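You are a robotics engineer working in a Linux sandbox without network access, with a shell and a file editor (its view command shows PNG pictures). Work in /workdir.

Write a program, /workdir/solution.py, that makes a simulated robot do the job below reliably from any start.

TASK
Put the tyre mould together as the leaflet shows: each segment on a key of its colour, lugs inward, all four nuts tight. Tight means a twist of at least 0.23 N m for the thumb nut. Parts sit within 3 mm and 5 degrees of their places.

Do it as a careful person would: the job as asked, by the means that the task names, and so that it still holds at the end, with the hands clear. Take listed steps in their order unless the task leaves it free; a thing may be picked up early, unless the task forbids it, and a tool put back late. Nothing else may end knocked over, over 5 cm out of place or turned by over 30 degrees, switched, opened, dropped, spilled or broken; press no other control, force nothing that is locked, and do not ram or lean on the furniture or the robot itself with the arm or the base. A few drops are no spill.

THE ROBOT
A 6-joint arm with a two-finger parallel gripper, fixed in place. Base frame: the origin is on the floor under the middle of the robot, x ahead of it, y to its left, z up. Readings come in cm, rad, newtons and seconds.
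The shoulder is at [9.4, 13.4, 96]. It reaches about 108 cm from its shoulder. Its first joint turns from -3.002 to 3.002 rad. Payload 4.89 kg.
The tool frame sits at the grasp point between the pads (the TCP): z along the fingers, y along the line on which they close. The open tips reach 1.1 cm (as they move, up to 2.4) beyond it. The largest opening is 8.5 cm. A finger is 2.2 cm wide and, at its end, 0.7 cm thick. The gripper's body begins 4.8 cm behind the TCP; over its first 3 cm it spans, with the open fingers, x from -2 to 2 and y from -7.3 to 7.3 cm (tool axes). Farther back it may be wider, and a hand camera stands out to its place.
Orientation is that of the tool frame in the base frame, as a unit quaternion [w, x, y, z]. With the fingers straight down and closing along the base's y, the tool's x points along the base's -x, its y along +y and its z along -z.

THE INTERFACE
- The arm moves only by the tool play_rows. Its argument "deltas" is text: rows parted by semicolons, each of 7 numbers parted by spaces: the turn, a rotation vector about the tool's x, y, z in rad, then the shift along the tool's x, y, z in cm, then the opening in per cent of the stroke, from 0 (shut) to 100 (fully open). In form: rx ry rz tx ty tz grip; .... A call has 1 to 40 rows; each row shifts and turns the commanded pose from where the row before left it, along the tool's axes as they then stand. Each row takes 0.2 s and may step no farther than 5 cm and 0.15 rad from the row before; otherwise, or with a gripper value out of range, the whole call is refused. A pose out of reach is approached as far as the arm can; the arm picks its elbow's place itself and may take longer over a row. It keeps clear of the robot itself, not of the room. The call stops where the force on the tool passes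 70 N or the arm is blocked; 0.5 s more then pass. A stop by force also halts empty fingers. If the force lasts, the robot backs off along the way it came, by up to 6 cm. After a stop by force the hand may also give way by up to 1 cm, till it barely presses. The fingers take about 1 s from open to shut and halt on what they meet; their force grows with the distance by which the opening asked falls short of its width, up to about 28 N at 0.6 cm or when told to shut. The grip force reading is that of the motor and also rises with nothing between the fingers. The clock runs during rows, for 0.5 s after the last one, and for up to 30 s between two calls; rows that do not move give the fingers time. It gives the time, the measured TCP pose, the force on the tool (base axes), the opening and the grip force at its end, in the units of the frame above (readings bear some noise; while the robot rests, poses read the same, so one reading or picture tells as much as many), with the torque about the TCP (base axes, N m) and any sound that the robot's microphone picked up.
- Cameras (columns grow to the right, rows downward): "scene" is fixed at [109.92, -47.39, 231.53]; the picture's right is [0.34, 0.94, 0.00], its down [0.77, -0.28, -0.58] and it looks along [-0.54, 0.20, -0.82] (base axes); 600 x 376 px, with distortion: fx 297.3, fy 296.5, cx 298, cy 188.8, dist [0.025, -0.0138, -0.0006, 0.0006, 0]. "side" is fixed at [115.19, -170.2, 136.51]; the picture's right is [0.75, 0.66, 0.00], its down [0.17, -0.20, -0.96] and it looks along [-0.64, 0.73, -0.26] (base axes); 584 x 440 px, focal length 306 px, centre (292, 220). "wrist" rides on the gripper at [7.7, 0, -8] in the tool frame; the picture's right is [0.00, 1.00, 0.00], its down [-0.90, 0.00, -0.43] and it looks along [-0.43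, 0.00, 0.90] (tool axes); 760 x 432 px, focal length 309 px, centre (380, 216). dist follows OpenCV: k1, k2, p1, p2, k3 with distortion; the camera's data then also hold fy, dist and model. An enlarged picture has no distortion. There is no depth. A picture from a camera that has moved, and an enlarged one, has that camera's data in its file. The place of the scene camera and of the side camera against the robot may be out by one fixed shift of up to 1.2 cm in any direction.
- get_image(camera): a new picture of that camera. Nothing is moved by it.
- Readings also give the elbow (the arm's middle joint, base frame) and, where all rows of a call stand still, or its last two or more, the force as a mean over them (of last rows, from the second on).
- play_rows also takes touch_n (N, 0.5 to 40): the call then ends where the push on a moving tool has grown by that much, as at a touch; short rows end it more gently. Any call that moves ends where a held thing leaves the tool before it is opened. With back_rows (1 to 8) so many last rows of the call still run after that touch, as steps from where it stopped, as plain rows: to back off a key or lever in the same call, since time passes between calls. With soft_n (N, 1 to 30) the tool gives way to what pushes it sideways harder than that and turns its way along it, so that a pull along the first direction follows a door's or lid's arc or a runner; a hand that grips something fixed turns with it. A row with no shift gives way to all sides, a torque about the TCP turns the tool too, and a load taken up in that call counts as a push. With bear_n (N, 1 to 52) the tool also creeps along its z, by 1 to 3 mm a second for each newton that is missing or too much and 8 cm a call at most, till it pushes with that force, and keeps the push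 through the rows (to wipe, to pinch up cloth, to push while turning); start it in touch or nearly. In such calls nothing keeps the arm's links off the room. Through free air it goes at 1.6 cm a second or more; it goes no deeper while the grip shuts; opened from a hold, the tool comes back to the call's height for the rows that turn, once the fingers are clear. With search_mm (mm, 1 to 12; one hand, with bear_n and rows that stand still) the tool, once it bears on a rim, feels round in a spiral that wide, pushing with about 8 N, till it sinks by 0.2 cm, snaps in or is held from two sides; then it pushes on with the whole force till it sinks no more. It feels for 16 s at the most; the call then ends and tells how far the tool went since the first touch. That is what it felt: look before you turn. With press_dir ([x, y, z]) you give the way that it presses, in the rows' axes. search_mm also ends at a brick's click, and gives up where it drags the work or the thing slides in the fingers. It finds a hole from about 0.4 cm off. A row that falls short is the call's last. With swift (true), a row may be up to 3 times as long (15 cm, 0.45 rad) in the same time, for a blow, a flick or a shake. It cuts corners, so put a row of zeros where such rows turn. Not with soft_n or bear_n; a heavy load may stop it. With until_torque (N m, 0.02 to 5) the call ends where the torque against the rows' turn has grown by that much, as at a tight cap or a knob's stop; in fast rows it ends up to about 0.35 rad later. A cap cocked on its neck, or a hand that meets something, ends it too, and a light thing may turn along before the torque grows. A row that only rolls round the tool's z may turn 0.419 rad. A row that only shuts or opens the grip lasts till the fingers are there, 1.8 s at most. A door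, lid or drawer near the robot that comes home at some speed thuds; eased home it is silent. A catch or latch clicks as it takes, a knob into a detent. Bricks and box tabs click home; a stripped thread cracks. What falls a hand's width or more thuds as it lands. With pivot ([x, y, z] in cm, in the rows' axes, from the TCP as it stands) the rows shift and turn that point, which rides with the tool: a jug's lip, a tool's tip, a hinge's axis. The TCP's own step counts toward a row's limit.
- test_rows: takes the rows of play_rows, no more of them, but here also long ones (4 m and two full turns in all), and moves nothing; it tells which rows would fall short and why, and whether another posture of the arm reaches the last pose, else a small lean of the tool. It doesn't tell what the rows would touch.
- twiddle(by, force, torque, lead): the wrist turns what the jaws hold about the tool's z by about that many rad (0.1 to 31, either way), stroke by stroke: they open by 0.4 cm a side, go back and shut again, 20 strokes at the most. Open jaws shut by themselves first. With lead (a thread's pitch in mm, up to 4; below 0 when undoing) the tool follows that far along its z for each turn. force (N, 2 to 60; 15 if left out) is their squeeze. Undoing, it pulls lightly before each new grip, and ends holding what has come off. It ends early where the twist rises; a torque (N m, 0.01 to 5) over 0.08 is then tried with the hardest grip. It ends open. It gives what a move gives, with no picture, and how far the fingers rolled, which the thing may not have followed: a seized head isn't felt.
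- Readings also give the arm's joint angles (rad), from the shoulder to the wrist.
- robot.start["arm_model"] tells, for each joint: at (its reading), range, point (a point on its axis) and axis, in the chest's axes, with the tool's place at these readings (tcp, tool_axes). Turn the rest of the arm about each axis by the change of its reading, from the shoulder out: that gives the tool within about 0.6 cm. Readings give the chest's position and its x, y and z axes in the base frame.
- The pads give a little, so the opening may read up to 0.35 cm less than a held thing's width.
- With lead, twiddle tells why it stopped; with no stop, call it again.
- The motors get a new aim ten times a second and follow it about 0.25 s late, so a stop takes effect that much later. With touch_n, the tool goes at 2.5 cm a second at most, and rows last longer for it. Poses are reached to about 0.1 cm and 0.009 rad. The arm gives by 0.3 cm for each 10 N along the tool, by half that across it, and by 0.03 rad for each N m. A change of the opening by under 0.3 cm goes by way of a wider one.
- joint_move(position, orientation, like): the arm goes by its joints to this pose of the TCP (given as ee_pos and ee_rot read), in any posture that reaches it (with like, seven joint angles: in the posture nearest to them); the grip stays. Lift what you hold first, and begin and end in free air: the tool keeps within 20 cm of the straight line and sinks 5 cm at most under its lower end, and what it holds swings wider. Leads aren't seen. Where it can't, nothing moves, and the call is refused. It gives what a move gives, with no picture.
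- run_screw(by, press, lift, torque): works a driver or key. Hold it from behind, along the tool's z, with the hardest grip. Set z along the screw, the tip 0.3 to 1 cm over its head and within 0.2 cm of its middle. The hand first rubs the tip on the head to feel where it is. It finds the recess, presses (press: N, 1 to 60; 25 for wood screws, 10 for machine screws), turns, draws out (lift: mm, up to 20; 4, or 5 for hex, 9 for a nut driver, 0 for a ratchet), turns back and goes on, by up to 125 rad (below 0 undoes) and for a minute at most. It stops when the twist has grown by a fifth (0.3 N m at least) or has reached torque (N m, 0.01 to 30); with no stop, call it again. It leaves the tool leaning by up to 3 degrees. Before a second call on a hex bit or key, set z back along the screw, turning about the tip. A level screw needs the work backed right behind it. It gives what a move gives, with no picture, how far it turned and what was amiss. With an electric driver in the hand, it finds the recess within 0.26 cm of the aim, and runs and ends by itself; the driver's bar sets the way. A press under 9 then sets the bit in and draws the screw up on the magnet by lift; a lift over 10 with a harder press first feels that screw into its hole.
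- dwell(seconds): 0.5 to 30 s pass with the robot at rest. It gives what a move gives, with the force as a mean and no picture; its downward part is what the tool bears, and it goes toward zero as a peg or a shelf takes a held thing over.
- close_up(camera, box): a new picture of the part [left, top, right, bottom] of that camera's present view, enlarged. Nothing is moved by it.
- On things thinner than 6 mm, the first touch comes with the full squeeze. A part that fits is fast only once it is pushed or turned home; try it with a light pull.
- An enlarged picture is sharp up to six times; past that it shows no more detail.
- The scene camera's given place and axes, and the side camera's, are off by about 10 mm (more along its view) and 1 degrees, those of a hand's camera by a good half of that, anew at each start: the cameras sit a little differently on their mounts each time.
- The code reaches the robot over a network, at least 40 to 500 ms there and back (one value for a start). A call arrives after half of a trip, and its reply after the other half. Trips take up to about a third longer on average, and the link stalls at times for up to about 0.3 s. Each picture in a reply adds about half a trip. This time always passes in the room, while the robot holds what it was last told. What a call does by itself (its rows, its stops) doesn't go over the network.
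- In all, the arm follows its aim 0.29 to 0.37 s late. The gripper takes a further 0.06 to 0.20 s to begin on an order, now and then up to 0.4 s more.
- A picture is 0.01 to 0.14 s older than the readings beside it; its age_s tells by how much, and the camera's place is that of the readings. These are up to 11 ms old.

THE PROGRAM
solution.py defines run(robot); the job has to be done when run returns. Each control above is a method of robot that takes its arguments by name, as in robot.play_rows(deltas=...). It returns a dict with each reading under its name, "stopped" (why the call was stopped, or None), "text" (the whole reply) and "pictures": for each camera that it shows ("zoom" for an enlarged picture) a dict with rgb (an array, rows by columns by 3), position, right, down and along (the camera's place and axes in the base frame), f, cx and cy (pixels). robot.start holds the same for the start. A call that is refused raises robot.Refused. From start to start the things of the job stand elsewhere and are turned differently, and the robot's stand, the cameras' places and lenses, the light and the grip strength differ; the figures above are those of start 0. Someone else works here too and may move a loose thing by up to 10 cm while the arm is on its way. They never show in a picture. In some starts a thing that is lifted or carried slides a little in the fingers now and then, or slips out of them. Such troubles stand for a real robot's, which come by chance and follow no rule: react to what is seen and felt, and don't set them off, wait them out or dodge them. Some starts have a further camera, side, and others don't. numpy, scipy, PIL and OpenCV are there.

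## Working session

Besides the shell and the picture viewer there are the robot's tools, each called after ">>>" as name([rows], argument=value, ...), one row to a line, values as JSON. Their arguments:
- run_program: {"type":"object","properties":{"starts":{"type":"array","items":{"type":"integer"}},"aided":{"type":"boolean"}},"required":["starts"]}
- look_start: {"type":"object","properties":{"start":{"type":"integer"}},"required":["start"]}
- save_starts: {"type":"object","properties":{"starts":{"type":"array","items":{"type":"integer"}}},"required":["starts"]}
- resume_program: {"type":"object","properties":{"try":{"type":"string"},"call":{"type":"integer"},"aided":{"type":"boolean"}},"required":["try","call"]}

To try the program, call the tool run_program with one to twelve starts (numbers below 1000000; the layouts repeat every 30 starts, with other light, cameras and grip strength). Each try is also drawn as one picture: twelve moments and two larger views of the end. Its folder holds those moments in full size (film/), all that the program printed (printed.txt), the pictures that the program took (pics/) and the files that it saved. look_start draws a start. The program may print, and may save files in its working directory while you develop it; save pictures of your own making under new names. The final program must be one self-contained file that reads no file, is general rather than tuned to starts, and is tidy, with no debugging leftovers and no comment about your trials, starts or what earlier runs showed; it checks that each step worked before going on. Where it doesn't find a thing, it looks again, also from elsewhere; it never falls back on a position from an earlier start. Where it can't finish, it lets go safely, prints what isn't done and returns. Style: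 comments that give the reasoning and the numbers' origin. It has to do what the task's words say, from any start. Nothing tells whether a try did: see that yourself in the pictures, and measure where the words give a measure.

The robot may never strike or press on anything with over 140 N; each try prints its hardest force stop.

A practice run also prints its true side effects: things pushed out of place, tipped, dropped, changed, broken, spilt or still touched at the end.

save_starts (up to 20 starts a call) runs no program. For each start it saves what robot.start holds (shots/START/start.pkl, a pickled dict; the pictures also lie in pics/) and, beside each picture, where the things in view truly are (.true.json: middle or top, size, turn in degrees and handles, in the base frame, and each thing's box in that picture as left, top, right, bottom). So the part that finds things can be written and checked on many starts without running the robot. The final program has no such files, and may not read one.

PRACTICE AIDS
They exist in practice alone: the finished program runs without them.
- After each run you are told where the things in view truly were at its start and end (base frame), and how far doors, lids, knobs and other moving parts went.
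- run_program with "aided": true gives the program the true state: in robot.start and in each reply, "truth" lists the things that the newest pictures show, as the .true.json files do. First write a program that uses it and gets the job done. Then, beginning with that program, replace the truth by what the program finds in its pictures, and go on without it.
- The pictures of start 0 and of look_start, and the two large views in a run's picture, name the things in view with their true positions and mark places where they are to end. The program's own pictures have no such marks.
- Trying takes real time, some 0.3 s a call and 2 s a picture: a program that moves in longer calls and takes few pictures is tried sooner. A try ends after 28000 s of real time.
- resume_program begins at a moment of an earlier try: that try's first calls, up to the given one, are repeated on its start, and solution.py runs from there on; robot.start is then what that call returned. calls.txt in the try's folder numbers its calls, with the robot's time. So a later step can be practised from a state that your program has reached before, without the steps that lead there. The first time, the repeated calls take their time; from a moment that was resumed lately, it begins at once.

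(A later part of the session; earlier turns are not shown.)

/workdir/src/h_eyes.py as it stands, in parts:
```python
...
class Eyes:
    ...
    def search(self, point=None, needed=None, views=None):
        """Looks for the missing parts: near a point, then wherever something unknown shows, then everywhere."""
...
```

>>> run_program(starts=[25,26,27,1,4,38])

```text
start 25: the program ran to its end; ended at 1791 s after 895 calls; force stops 0; side effects: none; picture: runs/044_start25/film.png
truly, at the start (base frame, cm): keyed bed middle [41.1, 42.5, 78.4], turned -44.0 degrees; lower sidewall plate middle [70.7, 22.2, 75.9], turned -45.0 degrees; bead core middle [11.0, 52.4, 75.9], turned -92.0 degrees; closing ring middle [70.7, 22.2, 76.0], turned -45.0 degrees; upper sidewall plate middle [20.3, 76.7, 76.7], turned 15.0 degrees; coarse tread segment middle [7.8, 65.5, 77.0], turned -45.0 degrees; fine tread segment middle [39.1, 21.5, 76.7], turned -42.0 degrees; coarse tread segment middle [22.2, 45.8, 77.0], turned 40.0 degrees; fine tread segment middle [67.1, -2.3, 76.2], turned -155.0 degrees; coarse tread segment middle [-2.5, 73.7, 76.2], turned -150.0 degrees; fine tread segment middle [51.9, 11.0, 77.0], turned 70.0 degrees; coarse tread segment middle [36.4, 58.3, 77.0], turned 46.0 degrees; fine tread segment middle [60.5, 4.1, 77.0], turned -45.0 degrees; distance bush middle [22.4, 36.1, 76.2], turned 50.0 degrees; distance bush middle [32.4, 31.2, 76.2], turned -31.0 degrees; distance bush middle [26.1, 58.1, 77.0], turned -87.0 degrees
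truly, at the end (base frame, cm): keyed bed middle [41.1, 42.5, 78.4], turned -44.0 degrees; lower sidewall plate middle [41.1, 42.5, 76.9], turned -46.0 degrees; bead core middle [41.1, 42.5, 79.1], turned -109.0 degrees; closing ring middle [41.0, 42.4, 77.0], turned -33.0 degrees; upper sidewall plate middle [41.2, 42.5, 81.5], turned -44.0 degrees; coarse tread segment middle [46.1, 47.6, 78.0], turned -44.0 degrees; fine tread segment middle [41.0, 49.7, 78.0], turned 0.0 degrees; coarse tread segment middle [36.0, 47.5, 78.0], turned 45.0 degrees; fine tread segment middle [41.2, 35.3, 78.0], turned -179.0 degrees; coarse tread segment middle [46.3, 37.5, 78.0], turned -134.0 degrees; fine tread segment middle [33.9, 42.4, 78.0], turned 92.0 degrees; coarse tread segment middle [36.1, 37.3, 78.0], turned 136.0 degrees; fine tread segment middle [48.3, 42.6, 78.0], turned -89.0 degrees; distance bush middle [41.2, 31.1, 78.0], turned 83.0 degrees; distance bush middle [29.7, 42.3, 78.0], turned -41.0 degrees; distance bush middle [41.0, 53.8, 78.0], turned -72.0 degrees
Trouble: the coarse segment slipped out
Trouble: the coarse segment slipped out
Trouble: the thumb nut slipped out
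The mould is together, and all four nuts are tight.
real 4065 cpu 104 robot 1791 MB 496

start 26: the program ran to its end; ended at 2249 s after 952 calls; force stops 0; side effects: none; picture: runs/044_start26/film.png
truly, at the start (base frame, cm): keyed bed middle [49.5, 56.6, 78.4], turned -45.0 degrees; lower sidewall plate middle [77.3, 37.3, 75.9], turned -45.0 degrees; bead core middle [34.6, 48.8, 75.1], turned -75.0 degrees; closing ring middle [77.3, 37.3, 76.0], turned -45.0 degrees; upper sidewall plate middle [32.2, 86.5, 76.7], turned 47.0 degrees; coarse tread segment middle [4.4, 84.9, 76.2], turned -139.0 degrees; fine tread segment middle [64.8, 30.3, 77.0], turned -45.0 degrees; coarse tread segment middle [25.9, 70.0, 77.0], turned 21.0 degrees; fine tread segment middle [62.7, 16.2, 76.2], turned -40.0 degrees; coarse tread segment middle [12.0, 66.9, 76.2], turned 139.0 degrees; fine tread segment middle [58.6, 28.9, 77.0], turned 127.0 degrees; coarse tread segment middle [10.5, 77.0, 77.0], turned 179.0 degrees; fine tread segment middle [56.9, 22.8, 76.2], turned 135.0 degrees; distance bush middle [14.0, 88.1, 76.2], turned 31.0 degrees; distance bush middle [37.1, 73.1, 77.0], turned -125.0 degrees; distance bush middle [33.5, 57.8, 76.1], turned -102.0 degrees
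truly, at the end (base frame, cm): keyed bed middle [49.5, 56.6, 78.4], turned -45.0 degrees; lower sidewall plate middle [49.5, 56.5, 76.9], turned -37.0 degrees; bead core middle [49.5, 56.5, 79.1], turned -59.0 degrees; closing ring middle [49.6, 56.5, 77.0], turned -35.0 degrees; upper sidewall plate middle [49.5, 56.6, 81.5], turned -45.0 degrees; coarse tread segment middle [54.6, 51.5, 78.0], turned -135.0 degrees; fine tread segment middle [56.7, 56.6, 78.0], turned -90.0 degrees; coarse tread segment middle [44.5, 61.6, 78.0], turned 44.0 degrees; fine tread segment middle [49.5, 63.7, 78.0], turned 0.0 degrees; coarse tread segment middle [54.6, 61.6, 78.0], turned -45.0 degrees; fine tread segment middle [49.5, 49.4, 78.0], turned -180.0 degrees; coarse tread segment middle [44.4, 51.5, 78.0], turned 135.0 degrees; fine tread segment middle [42.3, 56.6, 78.0], turned 90.0 degrees; distance bush middle [49.5, 45.1, 78.0], turned -173.0 degrees; distance bush middle [49.5, 67.9, 78.0], turned -104.0 degrees; distance bush middle [60.9, 56.6, 78.0], turned -69.0 degrees
Trouble: the fine segment has slid in the fingers
Trouble: the fine segment slipped out
Trouble: the bead core slipped out
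solution.py:1454: RuntimeWarning: invalid value encountered in arccos
  log("  pick: cost %.1f opening %.1f" % (plan.cost, plan.opening), thing.position, "lean %.0f" % np.degrees(np.arccos(-(plan.part @ grasp.tool)[2, 2])), "t", self.arm.reading["t"])  #dbg
Trouble: the bush slipped out
The mould is together, and all four nuts are tight.
real 4923 cpu 138 robot 2248 MB 499

start 27: the program ran to its end; ended at 1814 s after 827 calls; force stops 0; side effects: none; picture: runs/044_start27/film.png
truly, at the start (base frame, cm): keyed bed middle [66.1, 43.5, 78.4], turned -135.0 degrees; lower sidewall plate middle [88.4, 18.7, 75.9], turned -45.0 degrees; bead core middle [52.0, 63.1, 75.9], turned 152.0 degrees; closing ring middle [88.4, 18.7, 76.0], turned -45.0 degrees; upper sidewall plate middle [40.9, 74.0, 76.6], turned 45.0 degrees; coarse tread segment middle [17.9, 53.0, 76.2], turned -43.0 degrees; fine tread segment middle [59.3, 12.3, 76.2], turned 151.0 degrees; coarse tread segment middle [49.8, 29.3, 76.2], turned 171.0 degrees; fine tread segment middle [77.7, 2.8, 77.0], turned 58.0 degrees; coarse tread segment middle [15.4, 66.8, 76.2], turned -131.0 degrees; fine tread segment middle [64.5, 20.7, 77.0], turned -108.0 degrees; coarse tread segment middle [35.3, 46.4, 77.0], turned -87.0 degrees; fine tread segment middle [87.4, -6.2, 76.2], turned -6.0 degrees; distance bush middle [41.9, 31.2, 76.2], turned 150.0 degrees; distance bush middle [51.7, 37.9, 76.2], turned 171.0 degrees; distance bush middle [54.0, 54.0, 77.0], turned 42.0 degrees
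truly, at the end (base frame, cm): keyed bed middle [66.1, 43.5, 78.4], turned -135.0 degrees; lower sidewall plate middle [66.1, 43.5, 76.9], turned -39.0 degrees; bead core middle [66.1, 43.5, 79.1], turned 135.0 degrees; closing ring middle [66.2, 43.6, 77.0], turned -22.0 degrees; upper sidewall plate middle [66.1, 43.4, 81.5], turned 45.0 degrees; coarse tread segment middle [71.2, 48.5, 78.0], turned -45.0 degrees; fine tread segment middle [73.4, 43.4, 78.0], turned -90.0 degrees; coarse tread segment middle [61.0, 48.5, 78.0], turned 44.0 degrees; fine tread segment middle [59.0, 43.5, 78.0], turned 90.0 degrees; coarse tread segment middle [61.1, 38.4, 78.0], turned 135.0 degrees; fine tread segment middle [66.1, 36.3, 78.0], turned 180.0 degrees; coarse tread segment middle [71.2, 38.4, 78.0], turned -135.0 degrees; fine tread segment middle [66.2, 50.6, 78.0], turned 0.0 degrees; distance bush middle [54.7, 43.5, 78.0], turned 153.0 degrees; distance bush middle [66.1, 54.8, 78.0], turned 79.0 degrees; distance bush middle [66.1, 32.1, 78.0], turned 97.0 degrees
Trouble: the coarse segment is not where it was
The mould is together, and all four nuts are tight.
real 4358 cpu 115 robot 1814 MB 500

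start 1: the program ran to its end; ended at 2033 s after 802 calls; force stops 0; side effects: none; picture: runs/044_start1/film.png
truly, at the start (base frame, cm): keyed bed middle [54.3, 31.2, 78.4], turned -45.0 degrees; lower sidewall plate middle [81.3, 11.6, 75.9], turned -45.0 degrees; bead core middle [21.1, 38.1, 75.7], turned 116.0 degrees; closing ring middle [81.3, 11.6, 76.0], turned -45.0 degrees; upper sidewall plate middle [32.7, 61.0, 76.7], turned -45.0 degrees; coarse tread segment middle [16.8, 49.2, 77.0], turned 92.0 degrees; fine tread segment middle [59.1, 4.9, 77.0], turned 97.0 degrees; coarse tread segment middle [15.3, 72.1, 76.2], turned 177.0 degrees; fine tread segment middle [75.5, -2.2, 77.0], turned -45.0 degrees; coarse tread segment middle [7.7, 63.7, 76.2], turned -56.0 degrees; fine tread segment middle [63.5, -2.2, 77.0], turned -125.0 degrees; coarse tread segment middle [25.1, 46.6, 77.0], turned 19.0 degrees; fine tread segment middle [72.7, -9.0, 77.0], turned 143.0 degrees; distance bush middle [47.2, 63.6, 76.2], turned -15.0 degrees; distance bush middle [28.6, 42.2, 77.0], turned -52.0 degrees; distance bush middle [38.8, 26.8, 76.2], turned -7.0 degrees
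truly, at the end (base frame, cm): keyed bed middle [54.3, 31.2, 78.4], turned -45.0 degrees; lower sidewall plate middle [54.3, 31.2, 76.9], turned -30.0 degrees; bead core middle [54.3, 31.2, 79.1], turned 116.0 degrees; closing ring middle [54.3, 31.2, 77.0], turned -20.0 degrees; upper sidewall plate middle [54.3, 31.2, 81.5], turned -46.0 degrees; coarse tread segment middle [59.3, 26.1, 78.0], turned -136.0 degrees; fine tread segment middle [54.2, 24.1, 78.0], turned 179.0 degrees; coarse tread segment middle [49.2, 26.2, 78.0], turned 135.0 degrees; fine tread segment middle [54.4, 38.4, 78.0], turned 0.0 degrees; fine tread segment middle [47.2, 31.3, 78.0], turned 90.0 degrees; coarse tread segment middle [49.2, 36.3, 78.0], turned 44.0 degrees; fine tread segment middle [61.5, 31.1, 78.0], turned -91.0 degrees; distance bush middle [54.4, 42.6, 78.0], turned 7.0 degrees; distance bush middle [42.9, 31.3, 78.0], turned -76.0 degrees; distance bush middle [54.2, 19.9, 78.0], turned 52.0 degrees; distance bush middle [65.7, 31.1, 78.0], turned 147.0 degrees
Trouble: the fingers did not close on the coarse segment
The mould is together, and all four nuts are tight.
real 4738 cpu 103 robot 2032 MB 493

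start 4: the program ran to its end; ended at 1911 s after 818 calls; force stops 0; side effects: none; picture: runs/044_start4/film.png
truly, at the start (base frame, cm): keyed bed middle [46.0, 38.9, 78.4], turned -45.0 degrees; lower sidewall plate middle [75.0, 19.9, 75.9], turned -42.0 degrees; bead core middle [22.5, 36.4, 75.6], turned 74.0 degrees; closing ring middle [75.0, 19.9, 76.0], turned -42.0 degrees; upper sidewall plate middle [25.7, 68.1, 76.7], turned -45.0 degrees; coarse tread segment middle [11.4, 62.0, 77.0], turned -45.0 degrees; fine tread segment middle [51.9, 23.1, 77.0], turned 64.0 degrees; coarse tread segment middle [39.7, 62.5, 77.1], turned -10.0 degrees; fine tread segment middle [68.9, 1.2, 77.0], turned 8.0 degrees; coarse tread segment middle [8.4, 49.6, 76.7], turned -94.0 degrees; fine tread segment middle [58.6, 7.6, 77.0], turned -42.0 degrees; coarse tread segment middle [3.6, 68.9, 76.2], turned -171.0 degrees; fine tread segment middle [51.3, 5.6, 76.2], turned 135.0 degrees; distance bush middle [58.0, 48.3, 76.2], turned 37.0 degrees; thumb nut middle [61.2, 28.5, 75.8], turned 137.0 degrees; thumb nut middle [62.5, 11.0, 75.8], turned -10.0 degrees
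truly, at the end (base frame, cm): keyed bed middle [46.0, 38.9, 78.4], turned -45.0 degrees; lower sidewall plate middle [46.0, 38.9, 76.9], turned -31.0 degrees; bead core middle [46.0, 38.9, 79.1], turned 59.0 degrees; closing ring middle [45.9, 39.0, 77.0], turned -19.0 degrees; upper sidewall plate middle [46.0, 38.9, 81.5], turned -135.0 degrees; coarse tread segment middle [51.1, 44.0, 78.0], turned -45.0 degrees; fine tread segment middle [46.0, 46.1, 78.0], turned 0.0 degrees; coarse tread segment middle [40.9, 44.0, 78.0], turned 45.0 degrees; fine tread segment middle [53.2, 38.9, 78.0], turned -91.0 degrees; coarse tread segment middle [51.0, 33.8, 78.0], turned -135.0 degrees; fine tread segment middle [45.9, 31.7, 78.0], turned -180.0 degrees; coarse tread segment middle [40.9, 33.8, 78.0], turned 135.0 degrees; fine tread segment middle [38.8, 38.9, 78.0], turned 90.0 degrees; distance bush middle [34.6, 38.9, 78.0], turned -26.0 degrees; distance bush middle [46.0, 50.3, 78.0], turned -3.0 degrees; distance bush middle [57.4, 38.9, 78.0], turned 16.0 degrees
Trouble: the thumb nut slipped out
The mould is together, and all four nuts are tight.
real 4329 cpu 113 robot 1911 MB 503

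start 38: the program ran to its end; ended at 2037 s after 903 calls; force stops 0; side effects: none; picture: runs/044_start38/film.png
truly, at the start (base frame, cm): keyed bed middle [51.6, 36.2, 78.4], turned -44.0 degrees; lower sidewall plate middle [77.8, 15.1, 75.9], turned -45.0 degrees; bead core middle [35.2, 25.2, 75.1], turned 118.0 degrees; closing ring middle [77.8, 15.1, 76.0], turned -45.0 degrees; upper sidewall plate middle [30.7, 70.4, 76.6], turned -155.0 degrees; coarse tread segment middle [29.8, 40.5, 77.0], turned 147.0 degrees; fine tread segment middle [65.2, 8.1, 77.0], turned -45.0 degrees; coarse tread segment middle [25.5, 35.4, 77.0], turned 135.0 degrees; fine tread segment middle [76.2, -9.2, 76.2], turned -19.0 degrees; coarse tread segment middle [25.4, 49.6, 77.0], turned 37.0 degrees; fine tread segment middle [60.8, 3.7, 77.0], turned -45.0 degrees; coarse tread segment middle [40.0, 49.7, 77.0], turned 93.0 degrees; fine tread segment middle [67.6, -3.0, 77.0], turned -45.0 degrees; distance bush middle [33.0, 46.6, 77.0], turned -138.0 degrees; distance bush middle [42.4, 18.4, 76.2], turned -21.0 degrees; distance bush middle [43.1, 61.3, 77.0], turned 58.0 degrees
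truly, at the end (base frame, cm): keyed bed middle [51.6, 36.2, 78.4], turned -44.0 degrees; lower sidewall plate middle [51.6, 36.2, 76.9], turned -39.0 degrees; bead core middle [51.6, 36.1, 79.1], turned 123.0 degrees; closing ring middle [51.6, 36.1, 77.0], turned -22.0 degrees; upper sidewall plate middle [51.6, 36.1, 81.5], turned 136.0 degrees; coarse tread segment middle [46.6, 31.0, 78.0], turned 136.0 degrees; fine tread segment middle [58.8, 36.3, 78.0], turned -89.0 degrees; coarse tread segment middle [56.8, 31.2, 78.0], turned -134.0 degrees; fine tread segment middle [44.4, 36.0, 78.0], turned 91.0 degrees; coarse tread segment middle [56.6, 41.3, 78.0], turned -44.0 degrees; fine tread segment middle [51.5, 43.3, 78.0], turned 1.0 degrees; coarse tread segment middle [46.4, 41.1, 78.0], turned 46.0 degrees; fine tread segment middle [51.7, 29.0, 78.0], turned -179.0 degrees; distance bush middle [40.2, 35.9, 78.0], turned -169.0 degrees; distance bush middle [51.8, 24.7, 78.0], turned 55.0 degrees; distance bush middle [51.4, 47.6, 78.0], turned 82.0 degrees
Trouble: the thumb nut is not where it was
Trouble: the fingers did not close on the thumb nut
The mould is together, and all four nuts are tight.
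real 4586 cpu 136 robot 2036 MB 506
```

```bash
cd /workdir; nproc; uptime; python3 my/sum.py 044 | grep -v twiddle | cut -c1-150 | head -120
```

```text
2
 02:38:36 up 13:40,  0 users,  load average: 0.00, 0.00, 0.00
== 044_start1
? #92 found fine segment [72.79 -9.04 77.07] tilt 12 score 0.41 
coarse #173 TROUBLE the fingers did not close on the coarse segment [15.35 72.04 78.46]
coarse #183 gone coarse segment [15.3 71.86 76.2 ]
fine s #322 hold: moved [0.29 0.03 0.04] turned [1.4 4.78 0.79] score 0.70 gap 2.92
bush #472 feel: short 2.81 [ 0.02 -0.14 -2.81] F [ 2.3 3.6 -1. ] touch
bush #502 feel: short 3.01 [-0.13 -0.01 -3.01] F [ 3.8 3.5 -0.5] touch
looks 11 unfollowable 0
== 044_start25
coarse #161 TROUBLE the coarse segment slipped out [23.24 46.09 89.86]
coarse #171 sighting: coarse segment off [-0.12 -0.04 -0.62] turned [-3.42 -8.98 -2.73] score 0.16 judged 0.11
coarse #171 sighting: coarse segment off [-0.05 -0.02 -0.01] turned [ 0.21 -0.35 0.04] score 0.11 judged 0.07
coarse #171 sighting: coarse segment off [-0.63 0.35 1.34] turned [-2.16 -6.43 3.61] score 0.19 judged 0.12
coarse #171 sighting: coarse segment off [-0.59 -0.03 0.36] turned [-2.01 -6.15 -1.11] score 0.15 judged 0.10
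coarse #263 TROUBLE the coarse segment slipped out [36.63 57.84 87.61]
coarse #273 sighting: coarse segment off [-0.34 0.27 -0.58] turned [ 1.44 -13.18 0.91] score 0.19 judged 0.13
fine s #375 feel: short 0.72 [-0.03 0.03 -0.72] F [ 0. -0.6 -2.2] touch
fine s #382 feel: short 0.64 [ 0.04 0. -0.64] F [ 1.3 -1.3 0.4] touch
fine s #394 pick: cost 5.4 opening 4.4 [39.25 21.58 76.85] lean 21 t 524.5
thumb  #613 TROUBLE the thumb nut slipped out [42.53 29.28 88.37]
thumb  #623 sighting: thumb nut off [ 0.02 0.02 -0.12] turned [-0.07 0.07 0. ] score 0.12 judged 0.08
thumb  #623 sighting: thumb nut off [ 0.03 -0.01 0.07] turned [-0.04 0.08 0. ] score 0.10 judged 0.06
thumb  #623 sighting: thumb nut off [ 0. -0. 0.1] turned [0.05 0. 0. ] score 0.07 judged 0.07
thumb  #692 feel: short 1.39 [ 0.05 0.04 -1.39] F [ 0.6 -2.3 2.2] touch
thumb  #699 feel: short 1.37 [ 0. 0.07 -1.37] F [ 0.2 -0.3 -0.3] touch
thumb  #706 feel: short 1.52 [ 0.02 -0.01 -1.52] F [-0.4 -0.2 1.7] touch
thumb  #824 sighting: thumb nut off [0.06 0.18 0.25] turned [ 0.84 -1. -0.29] score 0.63 judged 0.53
thumb  #892 sighting: thumb nut off [0.06 0.18 0.24] turned [ 1.2 -0.69 -0.52] score 0.61 judged 0.53
looks 13 unfollowable 0
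== 044_start26
? #130 found bush [33.44 57.79 76.13] tilt 53 score 0.47 thorough
lower  #130 aside: bush [0. 0. 1.] cost 5.6
lower  #130 pick: cost 5.6 opening 3.3 [33.44 57.79 76.13] lean 24 t 219.0
lower  #147 feel: short 0.80 [-0.12 -0.2 -0.8 ] F [-0.4 -0.1 -0.6] touch
lower  #162 hold: moved [-0.3 0.01 0.3 ] turned [-0.07 -5.84 -1.08] score 0.43 gap 4.77
lower  #167 feel: short 3.78 [-0.06 0.09 -3.78] F [-0.7 0.1 -3.4] touch
lower  #174 feel: short 3.78 [ 0.04 0.05 -3.78] F [ 0.8 -0.1 -2.4] touch
lower  #181 feel: short 3.78 [-0.11 -0.07 -3.78] F [-0.2 -0.4 -2.4] touch
lower  #188 feel: short 3.74 [ 0.05 0.01 -3.74] F [-0.3 -0.4 -2.6] touch
fine s #309 hold: moved [ 0.7 0.27 -0.12] turned [ 0.99 -8.09 -1.63] score 0.32 gap 2.68
fine s #309 TROUBLE the fine segment has slid in the fingers [56.9 54.99 89.4 ]
fine s #312 feel: short 6.10 [-0.04 -0.05 -6.1 ] F [-0.6 0.6 3.7] touch
fine s #369 TROUBLE the fine segment slipped out [62.6 30.1 82.46]
fine s #417 hold: moved [-0. -0.14 0.07] turned [1.08 4.35 4.2 ] score 0.65 gap 2.74
fine s #427 pick: cost 5.3 opening 4.4 [56.31 22.22 76.32] lean 21 t 753.6
fine s #447 feel: short 0.72 [-0.01 -0.12 -0.72] F [ 0.7 0.6 -2.4] touch
bead c #469 TROUBLE the bead core slipped out [34.71 48.72 78.54]
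bead c #479 sighting: bead core off [-0.03 -0.01 0.1 ] turned [ 0.03 -0.15 -0. ] score 0.21 judged 0.00
bush #594 TROUBLE the bush slipped out [20.81 78.98 90.62]
bush #622 feel: short 3.94 [-0.03 -0.01 -3.94] F [ 0.2 0.6 -2.8] touch
bush #632 pick: cost 7.9 opening 3.3 [11.65 88.48 74.86] lean 35 t 1111.2
bush #646 hold: moved [-0.13 0.09 -0.01] turned [-0.33 -7.95 0.17] score 0.76 gap 1.63
bush #651 feel: short 4.13 [ 0.01 0.06 -4.13] F [-0.2 -0.7 -0.7] touch
upper  #675 hold: moved [0.18 0.05 0.49] turned [-0.02 -0.03 0. ] score 0.57 gap 4.0
looks 14 unfollowable 0
== 044_start27
coarse #186 inspect: moved [-0.07 -0.3 0. ] tilt 1.9 score 0.04 judged 0.02
coarse #186 TROUBLE the coarse segment is not where it was [49.9 29.33 85.7 ]
fine s #291 sighting: fine segment off [0.19 0.03 0. ] turned [-0.14 0.56 0.18] score 0.66 judged 0.60
fine s #309 feel: short 0.88 [-0.03 0.1 -0.88] F [-0.2 -0.5 0.7] touch
fine s #316 feel: short 0.83 [-0.05 -0.01 -0.83] F [-0.6 0. 0.6] touch
fine s #323 feel: short 4.50 [ 0.04 0.01 -4.5 ] F [-0.1 0.5 -1.9] touch
fine s #325 hold: moved [ 0.11 -0.02 0.01] turned [1.07 5.39 0.07] score 0.61 gap 2.88
fine s #330 feel: short 0.63 [ 0.11 0.09 -0.63] F [-3.8 0.1 -2. ] touch
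fine s #337 feel: short 0.80 [ 0.01 -0.07 -0.8 ] F [-1.3 0.2 0.8] touch
fine s #369 feel: short 0.74 [-0.06 -0.15 -0.74] F [-0.2 -0.8 0.9] touch
thumb  #627 pick: cost 4.0 opening 4.3 [93.49 32.24 75.17] lean 35 t 922.3
looks 12 unfollowable 0
== 044_start38
? #49 found coarse segment [25.47 35.36 77.03] tilt 7 score 0.40 
fine s #298 hold: moved [-0.06 0.15 0.02] turned [-7.05 -1.43 2.31] score 0.66 gap 2.98
thumb  #558 aside: thumb nut [0. 0. 1.] cost inf
thumb  #558 aside: thumb nut [1. 0. 0.] cost 4.9
thumb  #558 pick: cost 4.9 opening 4.3 [77.4 36.37 75.07] lean 46 t 866.2
thumb  #575 feel: short 0.80 [-0. -0. -0.8] F [ 0.1 -0.1 -0.3] touch
thumb  #577 pick: cost 5.5 opening 4.3 [ 80.89 -13.74 75.42] lean 45 t 906.3
thumb  #580 inspect: moved [0.44 0.27 0.01] tilt 90.0 score 0.06 judged 0.00
thumb  #580 TROUBLE the thumb nut is not where it was [ 79.65 -17.57 83.11]
thumb  #659 pick: cost 5.4 opening 4.3 [ 78.64 -13.12 75.39] lean 45 t 1012.6
thumb  #669 TROUBLE the fingers did not close on the thumb nut [ 78.17 -14.84 76.99]
thumb  #679 gone thumb nut [ 78.68 -13.03 75.43]
thumb  #679 aside: thumb nut [0. 0. 1.] cost inf
thumb  #679 aside: thumb nut [1. 0. 0.] cost 2.9
thumb  #679 pick: cost 2.9 opening 4.3 [ 80.82 -20.88 75.02] lean 45 t 1065.7
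thumb  #698 feel: short 0.97 [-0. -0.02 -0.97] F [0.5 0. 0.5] touch
thumb  #700 pick: cost 5.3 opening 4.3 [ 80.25 -13.12 75.42] lean 45 t 1109.2
looks 17 unfollowable 0
== 044_start4
closin #404 hold: moved [-0.09 0.1 0.36] turned [-1.46 -0.5 -0.2 ] score 0.65 gap 1.25
thumb  #583 TROUBLE the thumb nut slipped out [52.8 12.87 79.55]
looks 17 unfollowable 0
bead c hold 6: 0.64-0.68 | bead c inspect 7: 0.61-0.66 | bead c sight 15: 0.00-0.67 | bush hold 28: 0.64-0.76 | bush inspect 25: 0.54-0.63 | bush sigh
```

```bash
cd /workdir; for r in runs/044_start* runs/041_start{14,19,20,23,24}; do echo -n "$r: "; grep -h "wring\|twiddle:" $r/log.txt | python3 -c "
import sys,re
o=''
for l in sys.stdin:
    if 'twiddle' in l: o+='T' if 'rose' in l or 'twist' in l else 't'
    elif '0.24:' in l: o+='+' if 'stopped' in l else '-'
    else: o+=('F' if 'stopped' in l else 'f')+' '; g=re.search(r'grip ([\d.]+)',l)[1]
print(o,g)"; done
```

```text
runs/044_start1: -t-T+F -t-T+F -t-t+F -t-T+F +F +F +F +F  33.0
runs/044_start25: -t-T+F -t-T+F -t-t+F -t-t+F +F +F +F +F  43.3
runs/044_start26: -t-t+F -t-T+F -t-t+F -t-t+F +F +F +F +F  37.6
runs/044_start27: -t-t+F -t-T+F -t-t+F -t-t+F +F +F +F +F  39.2
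runs/044_start38: -t-T+F -t-T+F -t-t+F -t-t+F +F +F +F +F  34.4
runs/044_start4: -t-t+F -t-T+F -t-T+f -t-T+F +F +F +f +f  25.8
runs/041_start14: -t-T+F -t-T+F -t-t+F -t-T+F +F +F +F +F  29.6
runs/041_start19: -t-T+F -t-T+F -t-t+F -t-t+F +F +F +f +F  28.2
runs/041_start20: -t-t+F -t-T+F -t-t+F -t-t+F +F +F +F +F  33.8
runs/041_start23: -t-T+F -t-T+F -t-T+F -t-t+F +F +F +F +F  41.9
runs/041_start24: -t-T+F -t-T+F -t-t+F -t-t+F +F +F +F +F  34.1
```

```bash
cd /workdir; cat my/build.py; wc -l src/*; ls; ls -d */ | head -50
```

```text
# usage: build.py final | dev [state.pkl] [script.py]
import sys,glob,base64,re
src=''.join(open(f).read() for f in sorted(glob.glob('/workdir/src/[a-s]_*.py')))
if sys.argv[1]=='final':
    src=''.join(l for l in src.splitlines(True) if not l.rstrip().endswith('#dbg'))+open('/workdir/src/z_run.py').read()
else:
    st=[a for a in sys.argv[2:] if a.endswith('.pkl')]; sc=[a for a in sys.argv[2:] if a.endswith('.py')]
    src+=open('/workdir/src/t_dev.py').read()+'STATE=%r\nSCRIPT=%r\n'%(base64.b64encode(open(st[0],'rb').read()) if st else None,open(sc[0]).read() if sc else None)
open('/workdir/solution.py','w').write(src); compile(src,'solution.py','exec')
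    89 src/a_geom.py
   142 src/b_arm.py
   145 src/c_solid.py
    65 src/d_parts.py
   202 src/e_view.py
   179 src/f_detect.py
   121 src/g_grasp.py
   370 src/h_eyes.py
   543 src/i_job.py
    36 src/t_collect.py
    52 src/t_dev.py
     6 src/z_run.py
  1950 total
my
pics
runs
shots
solution.py
src
start0
my/
pics/
runs/
shots/
src/
start0/
```

```bash
cd /workdir; python3 my/build.py final; wc solution.py; sed -n 1,450p solution.py
```

```text
 1840 12361 97208 solution.py
from collections import namedtuple
from functools import cached_property, lru_cache
from itertools import combinations

import cv2
import numpy as np
from scipy import ndimage, stats
from scipy.optimize import least_squares
from scipy.spatial import ConvexHull
from scipy.spatial.transform import Rotation

# ----------------------------------------------------------------------------------------
# Geometry. Lengths are cm, angles rad; a pose is a 4 x 4 matrix.
# ----------------------------------------------------------------------------------------
X, Y, Z = np.eye(3)
QUARTERS = np.arange(4) * np.pi / 2
FINGERS_DOWN = np.diag([-1.0, 1.0, -1.0])


def rot(vector):
    return Rotation.from_rotvec(vector).as_matrix()


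def rotvec(R):
    return Rotation.from_matrix(R).as_rotvec()


def pose(position=(0, 0, 0), R=np.eye(3)):
    T = np.eye(4)
    T[:3, :3], T[:3, 3] = R, position
    return T


def inv(T):
    return pose(-T[:3, :3].T @ T[:3, 3], T[:3, :3].T)


def apply(T, points):
    return np.asarray(points) @ T[:3, :3].T + T[:3, 3]


def shifted(T, by):
    return pose(T[:3, 3] + by, T[:3, :3])


def raised(T, level):
    """A pose lifted to at least a level."""
    return shifted(T, max(0, level - T[2, 3]) * Z)


def norm(v):
    return np.linalg.norm(v, axis=-1)


def unit(v):
    return v / np.maximum(norm(v), 1e-9)[..., None]


def heading(angle):
    return np.stack([np.cos(angle), np.sin(angle), 0 * angle], -1)


def azimuth(v):
    return np.arctan2(v[..., 1], v[..., 0])


def wrap(angle, period=2 * np.pi):
    return (angle + period / 2) % period - period / 2


def swing(a, b):
    """Rotation vector of the shortest turn from unit vector a to unit vector b."""
    axis = np.cross(a, b)
    return unit(axis) * np.arctan2(norm(axis), a @ b)


def tilt(T):
    """Angle between a pose's z and the vertical."""
    return np.arccos(np.clip(T[2, 2], -1, 1))


def hand(yaw, pitch=0.0):
    """Tool axes: fingers down, then pitched toward the heading 'yaw', away from the camera."""
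    return rot(yaw * Z) @ FINGERS_DOWN @ rot(-pitch * Y)


def fingertip(gap):
    """How far the tips reach past the TCP: they swing on 5.75 cm links, from 1.1 to 2.4 cm."""
    return np.sqrt(5.75 ** 2 - (gap / 2 - 0.55) ** 2) - 3.32


# ----------------------------------------------------------------------------------------
# The arm
# ----------------------------------------------------------------------------------------
STROKE = 8.5
# Link lengths, from the points in the robot's arm_model.
UPPER_ARM, FOREARM, SIDE_OFFSET, WRIST_LINK, WRIST_TO_TCP = 42.5, 39.2, 13.4, 10.0, 24.2
# Three joint angles, the share of the arm's length in use, the sine of the wrist's bend, and its lowest joint's height.
Posture = namedtuple("Posture", "first second last stretch bend lowest")


class Trouble(Exception):
    """A step did not go as planned; 'where' is the spot that needs another look."""

    def __init__(self, text, where=None):
        super().__init__(text)
        self.where = where


class Arm:
    """Turns poses into rows. Rows are relative to the commanded pose, so that is tracked here."""

    def __init__(self, robot):
        self.robot = robot
        self.reading = robot.start
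        self.aim = self.pose
        self.gap = STROKE
        self.base = np.array(robot.start["chest position"]) + robot.start["arm_model"]["point"][0]

    @property
    def pose(self):
        w, x, y, z = self.reading["ee_rot"]
        return pose(self.reading["ee_pos"], Rotation.from_quat([x, y, z, w]).as_matrix())

    def posture(self, T):
        """How the arm stands with its tool at T, with the elbow up as it starts."""
        z = T[:3, 2]
        wrist = T[:3, 3] - WRIST_TO_TCP * z - self.base
        first = azimuth(wrist) - np.arcsin(min(1.0, SIDE_OFFSET / norm(wrist[:2])))
        across = heading(first + np.pi / 2)
        outward = unit(np.cross(z, across))
        end = wrist - WRIST_LINK * outward - SIDE_OFFSET * across
        cosine = (UPPER_ARM ** 2 + end @ end - FOREARM ** 2) / (2 * UPPER_ARM * norm(end))
        return Posture(first, np.arctan2(end @ heading(first), end[2]) - np.arccos(cosine.clip(-1, 1)),
                       np.arctan2(T[:3, 1] @ outward, -T[:3, 0] @ outward), norm(end) / (UPPER_ARM + FOREARM),
                       norm(np.cross(z, across)), self.base[2] + min(wrist[2], end[2]))

    def reaches(self, T):
        """True if T is inside the last joint's range, with the elbow off the robot's back and the wrist not folded."""
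        posture = self.posture(T)
        return abs(posture.last) < 2.85 and posture.second > -0.33 and 0.2 < posture.stretch < 0.99 and posture.bend > 0.55

    def lean_and_yaw(self, T):
        """Splits an orientation so that blending two of them never crosses the last joint's stop."""
        lean = swing(-Z, T[:3, 2])
        yaw = azimuth(-(rot(-lean) @ T[:3, 0]))
        posture = self.posture(T)
        turns = posture.first - posture.last
        return np.append(lean, turns + wrap(yaw - turns))

    def routes(self, goal):
        """Ways to a pose: straight, or round by a place farther from the robot's body with the fingers down."""
        yaw = (self.lean_and_yaw(self.aim)[3] + self.lean_and_yaw(goal)[3]) / 2
        middle = (self.aim[:3, 3] + goal[:3, 3]) / 2
        outward = (middle - self.base) * (1, 1, 0)
        return [[goal]] + [[pose(middle - outward + radius * unit(outward), hand(yaw)), goal] for radius in (50, 65)]

    def path(self, goals, step=4.8, turn=0.145, eased=False):
        """Poses along straight lines through the goals, at most a step and a turn apart.

        Eased, each line begins and ends at rest, so that nothing is jerked out of the fingers."""
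        poses, start = [], self.aim
        for goal in goals:
            a, b = self.lean_and_yaw(start), self.lean_and_yaw(goal)
            angle = norm(b[:3] - a[:3]) + abs(b[3] - a[3])
            rows = max(norm(goal[:3, 3] - start[:3, 3]) / step, angle / turn)
            count = int(max(np.pi / 2 * rows, 4 * np.sqrt(rows)) if eased else rows) + 1
            shares = np.arange(1, count + 1) / count
            for share in (1 - np.cos(np.pi * shares)) / 2 if eased else shares:
                c = a + share * (b - a)
                poses.append(pose(start[:3, 3] + share * (goal[:3, 3] - start[:3, 3]), rot(c[:3]) @ hand(c[3])))
            start = goal
        return poses

    def rows(self, poses):
        grip = 100 * np.clip(self.gap / STROKE, 0, 1)
        steps = [inv(a) @ b for a, b in zip([self.aim] + poses, poses)]
        return "; ".join(" ".join("%.5f" % v for v in (*rotvec(s[:3, :3]), *s[:3, 3], grip)) for s in steps)

    def can_follow(self, goals):
        """Asks the robot whether it gets through the goals without meeting its own body."""
        poses = self.path(goals)
        every = len(poses) // 40 + 1
        return "fall short" not in self.robot.test_rows(deltas=self.rows(poses[::-every][::-1]))["text"]

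    def play(self, poses, **options):
        """Plays one row a pose. Returns why the arm stopped short, or None."""
        for first in range(0, len(poses), 40):
            chunk = [self.aim] + poses[first:first + 40]
            self.reading = self.robot.play_rows(deltas=self.rows(chunk[1:]), **options)
            self.aim = chunk[-1]
            stopped = self.reading["stopped"] or next((key for key in self.reading if "out of reach" in key), None)
            if stopped:
                self.aim = self.pose if "measured" in stopped or "out of reach" in stopped else self.nearest(chunk)
                return stopped
        return None

    def nearest(self, poses):
        """Where on the rows' line the tool has stopped: that is where the robot leaves its aim."""
        between = [shifted(a @ pose(R=rot(share * rotvec(a[:3, :3].T @ b[:3, :3]))), share * (b[:3, 3] - a[:3, 3]))
                   for a, b in zip(poses, poses[1:]) for share in np.linspace(0, 1, 41)]
        here = self.pose
        return min(between, key=lambda T: norm(T[:3, 3] - here[:3, 3]) + 3 * np.linalg.norm(T[:3, :3] - here[:3, :3]))

    def move(self, *goals, step=4.8, turn=0.145, eased=False, **options):
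        """Goes through the goals. Poses are reached to 0.009 rad, so a far larger miss is an error in the tracked aim."""
        stopped = self.play(self.path(goals, step, turn, eased), **options)
        miss = inv(self.aim) @ self.pose
        if not stopped and (norm(miss[:3, 3]) > (2 if "swift" in options else 0.7) or norm(rotvec(miss[:3, :3])) > 0.02):
            self.aim = self.pose
            return self.play(self.path(goals[-1:], step, turn, eased), **options)
        if not stopped and self.gap > 0:
            self.aim = self.aim @ pose(R=rot(0.1 * rotvec(miss[:3, :3])))
        return stopped

    def settle(self, goal, up=Z):
        """Comes down on a pose in free air, in short steps that each tell how far the aim has drifted.

        The joints stick and slip by about 0.07 cm, so only a share of each miss is believed."""
        for above, share in ((0.9, 0.4), (0.6, 0.5), (0.3, 0.35), (0.0, 0.25)):
            stopped = self.move(shifted(goal, above * up), step=1.0, touch_n=10)
            if stopped:
                return stopped
            self.aim = shifted(self.aim, share * (self.pose - self.aim)[:3, 3])
        return None

    def grip(self, gap):
        self.gap = gap
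        self.play([self.aim])
        return self.reading["finger_gap"]


# ----------------------------------------------------------------------------------------
# Models of the parts: edges to match in pictures, skin points for colour and for clearance
# ----------------------------------------------------------------------------------------
GREY, RED, BLUE, COPPER, BRASS, BLACK, WOOD, BOARD, TAKEN = range(9)
CREASE = np.cos(0.35)  # faces that meet at more than 20 degrees show a line


def spread(a, b, spacing):
    """Points at the middles of equal steps from a to b."""
    count = max(1, int(round(norm(b - a) / spacing)))
    return a + (np.arange(count)[:, None] + 0.5) / count * (b - a)


class Solid:
    """A rigid part, built up from turned and convex pieces."""

    def __init__(self, name, spacing):
        self.name, self.spacing = name, spacing
        self.edge_rows, self.skin_rows, self.pieces = [], [], []
        self.outlines = {}
        self.round = False

    def add_edge(self, points, along, normal_a, normal_b, sharp):
        columns = np.broadcast_arrays(points, along, normal_a, normal_b)
        self.edge_rows.append(np.hstack([*columns, np.full((len(columns[0]), 1), sharp)]))

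    def add_skin(self, points, normal, colour):
        self.skin_rows.append(np.hstack([*np.broadcast_arrays(points, normal), np.full((len(points), 1), colour)]))

    def lathe(self, profile, colour, at=(0, 0, 0), span=np.pi):
        """Turns an anticlockwise (radius, height) polygon about z, from -span to span."""
        profile, at = np.array(profile, float), np.array(at, float)
        ahead = np.roll(profile, -1, 0)
        ways = unit(ahead - profile)
        normals = ways[:, ::-1] * [1, -1]

        def lift(rz, angle):
            return rz[..., :1] * heading(angle) + rz[..., 1:] * Z

        def around(radius, spacing):
            count = max(int(2 * span * radius / spacing), int(2 * span))
            return ((np.arange(count) + 0.5) / count * 2 - 1) * span

        for p, q, way, normal, before in zip(profile, ahead, ways, normals, np.roll(normals, 1, 0)):
            if p[0] > 0 and normal @ before < CREASE:
                a = around(p[0], self.spacing)
                self.add_edge(at + lift(p, a), heading(a + np.pi / 2), lift(before, a), lift(normal, a), True)
            if p[0] == 0 and q[0] == 0:
                continue
            for s in spread(p, q, self.spacing):
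                if abs(normal[0]) > 0.5:
                    a = around(1, 0.09)
                    half = (a[1] - a[0]) / 2
                    self.add_edge(at + lift(s, a), lift(way, a), lift(normal, a - half), lift(normal, a + half), False)
                if span < np.pi:
                    for end in np.array([[-span], [span]]):
                        cap = heading(end + np.sign(end) * np.pi / 2)
                        self.add_edge(at + lift(s, end), lift(way, end), lift(normal, end), cap, True)
            for s in spread(p, q, 1.5 * self.spacing):
                a = around(s[0], 1.5 * self.spacing)
                self.add_skin(at + lift(s, a), lift(normal, a), colour)

        def contains(points):
            d = points - at
            r, z = np.hypot(d[:, 0], d[:, 1]), d[:, 2]
            inside = np.zeros(len(d), bool)
            for (r0, z0), (r1, z1) in zip(profile, ahead):
                if z0 != z1:
                    inside ^= ((z0 > z) != (z1 > z)) & (r < r0 + (z - z0) * (r1 - r0) / (z1 - z0))
            return inside & (np.abs(azimuth(d)) <= span)

        self.pieces.append(contains)

    def block(self, corners, colour):
        """Adds the convex hull of some corners."""
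        hull = ConvexHull(corners)
        for i, (triangle, plane) in enumerate(zip(hull.simplices, hull.equations)):
            a, b, c = hull.points[triangle]
            for k, j in enumerate(hull.neighbors[i]):
                bend = plane[:3] @ hull.equations[j, :3]
                if j > i and bend < 0.999:
                    p, q = hull.points[np.delete(triangle, k)]
                    self.add_edge(spread(p, q, self.spacing), unit(q - p), plane[:3], hull.equations[j, :3],
                                  bend < CREASE)
            count = int(norm(np.cross(b - a, c - a)) / (2 * self.spacing) ** 2) + 1
            weights = np.random.default_rng(i).dirichlet([1.5] * 3, count)
            self.add_skin(weights @ [a, b, c], plane[:3], colour)

        def contains(points):
            inside = np.all((points > hull.min_bound) & (points < hull.max_bound), 1)
            inside[inside] = (points[inside] @ hull.equations[:, :3].T + hull.equations[:, 3]).max(1) < 0
            return inside

        self.pieces.append(contains)

    def line(self, corners, normal):
        """A line drawn on a face: a label's border, or the mouth of a slot or hole."""
        for p, q in zip(corners, corners[1:]):
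            self.add_edge(spread(p, q, self.spacing / 2), unit(q - p), normal, normal, True)

    def finish(self, middle):
        """Moves the origin to 'middle' and tabulates which space the part fills."""
        self.middle = np.array(middle, float)
        edges, skin = np.vstack(self.edge_rows), np.vstack(self.skin_rows)
        self.edge_points = edges[:, :3] - middle
        self.edge_ways, self.normal_a, self.normal_b = edges[:, 3:6], edges[:, 6:9], edges[:, 9:12]
        self.sharp = edges[:, 12] > 0
        self.skin, self.skin_normals, self.colours = skin[:, :3] - middle, skin[:, 3:6], skin[:, 6].astype(int)
        self.cloud = np.vstack([self.edge_points[self.sharp], self.skin])
        self.radius = norm(self.cloud).max()
        self.voxel = max(0.06, self.radius / 110)
        self.corner = self.cloud.min(0) - 0.3
        axes = [np.arange(lo, hi + 0.3, self.voxel) for lo, hi in zip(self.corner, self.cloud.max(0))]
        cells = np.stack(np.meshgrid(*axes, indexing="ij"), -1)
        filled = np.any([piece(cells.reshape(-1, 3) + middle) for piece in self.pieces], 0)
        # One layer is peeled off, so that a point on the surface never hides itself.
        self.filled = ndimage.binary_erosion(filled.reshape(cells.shape[:3]))
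        self.shell = cells[filled.reshape(self.filled.shape) & ~self.filled]
        self.bulk = np.random.default_rng(0).choice(cells[self.filled], 400)
        return self

    def holds(self, points):
        cells = np.clip(((points - self.corner) / self.voxel + 0.5).astype(int), 0, np.array(self.filled.shape) - 1)
        return self.filled[cells[..., 0], cells[..., 1], cells[..., 2]]

    def hides(self, points, eye):
        """Which points the part hides from an eye; all in its own frame."""
        steps = np.arange(0.1, 2 * self.radius, max(0.12, self.radius / 30))
        return self.holds(points[:, None] + unit(eye - points)[:, None] * steps[:, None]).any(1)

    def outline(self, eye, fineness=18):
        """Edge points, their directions and the skin's indices that an eye (in the part's frame) sees."""
        key = (fineness, *np.round(np.append(unit(eye), np.log(norm(eye)) / 4) * fineness))
        if key not in self.outlines:
            rays = eye - self.edge_points
            a, b = (rays * self.normal_a).sum(1) > 0, (rays * self.normal_b).sum(1) > 0
            edges = np.flatnonzero(np.where(self.sharp, a | b, a ^ b))
            edges = edges[~self.hides(self.edge_points[edges], eye)]
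            skin = np.flatnonzero((unit(eye - self.skin) * self.skin_normals).sum(1) > 0.3)
            skin = skin[~self.hides(self.skin[skin], eye)]
            self.outlines[key] = edges, skin
        edges, skin = self.outlines[key]
        return self.edge_points[edges], self.edge_ways[edges], skin


def turned(name, profile, colour, spacing):
    part = Solid(name, spacing)
    part.lathe(profile, colour)
    part.round = True
    return part.finish((0, 0, max(z for _, z in profile) / 2))


def make_segment(name, colour, lugs, lug_swing, crest, root):
    part = Solid(name, 0.3)
    span = np.radians(22.3)
    part.lathe([(6.5, 0), (8.8, 0), (8.8, 4.1), (8.5, 4.4), (6.5, 4.4)], GREY, span=span)
    for middle in lugs:
        for end in (0.8, 3.85):
            corners = [r * heading(np.radians(middle + lean + side * width / 2)) + z * Z
                       for r, width in ((6.0, crest), (6.55, root))
                       for z, lean in ((end, lug_swing), (2.3, -lug_swing)) for side in (-1, 1)]
            part.block(corners, GREY)
    label = np.array([(x, y, 4.41) for x, y in ((6.8, -0.7), (8.3, -0.7), (8.3, 0.7), (6.8, 0.7), (6.8, -0.7))])
    part.line(label, Z)
    part.skin_rows = [rows[(rows[:, 2] < 4.39) | (np.abs(rows[:, 1]) > 0.8)] for rows in part.skin_rows]
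    part.add_skin(np.array([(x, y, 4.41) for x in (7.15, 7.55, 7.95) for y in (-0.35, 0, 0.35)]), Z, colour)
    for x, normal in ((6.49, -X), (8.79, X)):
        part.line(np.array([(x, -0.43, 0), (x, -0.43, 0.55), (x, 0.43, 0.55), (x, 0.43, 0)]), normal)
    return part.finish((7.55, 0, 2.2))


def make_bed():
    part = Solid("bed", 0.5)
    part.block([(x * half, y * half, z) for x in (-1, 1) for y in (-1, 1)
                for half, z in ((11, -1.8), (11, -0.1), (10.9, 0))], GREY)
    part.lathe([(0, 0), (0.8, 0), (0.8, 3.8), (0.6, 4.0), (0, 4.0)], GREY)
    key = np.array([(x, s * y, z) for x in (6.55, 8.8) for s in (-1, 1) for y, z in ((0.4, 0), (0.4, 0.35), (0.25, 0.5))])
    for k in range(8):
        part.block(key @ rot(k * np.pi / 4 * Z).T, (RED, BLUE)[k % 2])
    for stud in STUDS:
        part.lathe([(0, 0), (0.4, 0), (0.4, 6.9), (0.3, 7.0), (0, 7.0)], GREY, at=stud)
    return part.finish((0, 0, 0))


def make_upper_plate():
    part = Solid("upper plate", 0.5)
    part.lathe([(0, 0), (8.4, 0), (8.4, 0.6), (2.0, 0.6), (2.0, 2.5), (1.9, 2.6), (0, 2.6)], GREY)
    circle = heading(np.linspace(0, 2 * np.pi, 25))
    for radius in (5.92, 6.4):
        part.line(radius * heading(np.linspace(0, 2 * np.pi, 61)) + 0.6 * Z, Z)
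    for stud in STUDS:
        rim = np.vstack([stud + 1.2 * circle, 0.6 * stud + 1.2 * circle])
        part.block(np.vstack([rim, rim + 0.6 * Z]), GREY)
        part.line(stud + 0.48 * circle + 0.6 * Z, Z)
    return part.finish((0, 0, 1.3))


STUDS = 11.4 * heading((np.arange(4) + 0.5) * np.pi / 2)
BED, UPPER = make_bed(), make_upper_plate()
COARSE = make_segment("coarse segment", RED, (-11, 11), 4.5, 5.5, 9.3)
FINE = make_segment("fine segment", BLUE, (-14.8, 0, 14.8), 3.3, 3.7, 5.8)
LOWER = turned("lower plate", [(0.8, 0), (6.47, 0), (6.4, 0.65), (2.42, 0.75), (2.33, 2.2), (0.8, 2.2)], GREY, 0.3)
CORE = turned("bead core", [(0.98, 0), (2.5, 0), (2.7, 0.2), (2.7, 2.0), (2.5, 2.2), (0.98, 2.2), (0.83, 2.05),
                            (0.83, 0.15)], BRASS, 0.25)
RING = turned("closing ring", [(9.13, 0), (10.03, 0), (10.03, 2.4), (9.13, 2.4), (8.85, 2.0), (8.85, 0.4)], BLACK, 0.6)
BUSH = turned("bush", [(0.53, 0), (0.9, 0), (0.9, 4.4), (0.53, 4.4), (0.44, 4.3), (0.44, 0.1)], COPPER, 0.17)
NUT = turned("thumb nut", [(0.4, 0), (0.85, 0), (0.85, 0.8), (1.3, 0.8), (1.36, 0.86), (1.36, 1.94), (1.3, 2.0),
                           (0.4, 2.0)], GREY, 0.17)


# ----------------------------------------------------------------------------------------
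# Pictures
# ----------------------------------------------------------------------------------------
# The hand camera's stated place on the tool; how far it really is off is calibrated.
CAMERA = pose((7.7, 0, -8), np.array([(0, 1, 0), (-0.903, 0, -0.4296), (-0.4296, 0, 0.903)]).T)
WIDTH, HEIGHT, FOCAL = 760, 432, 309.3
```

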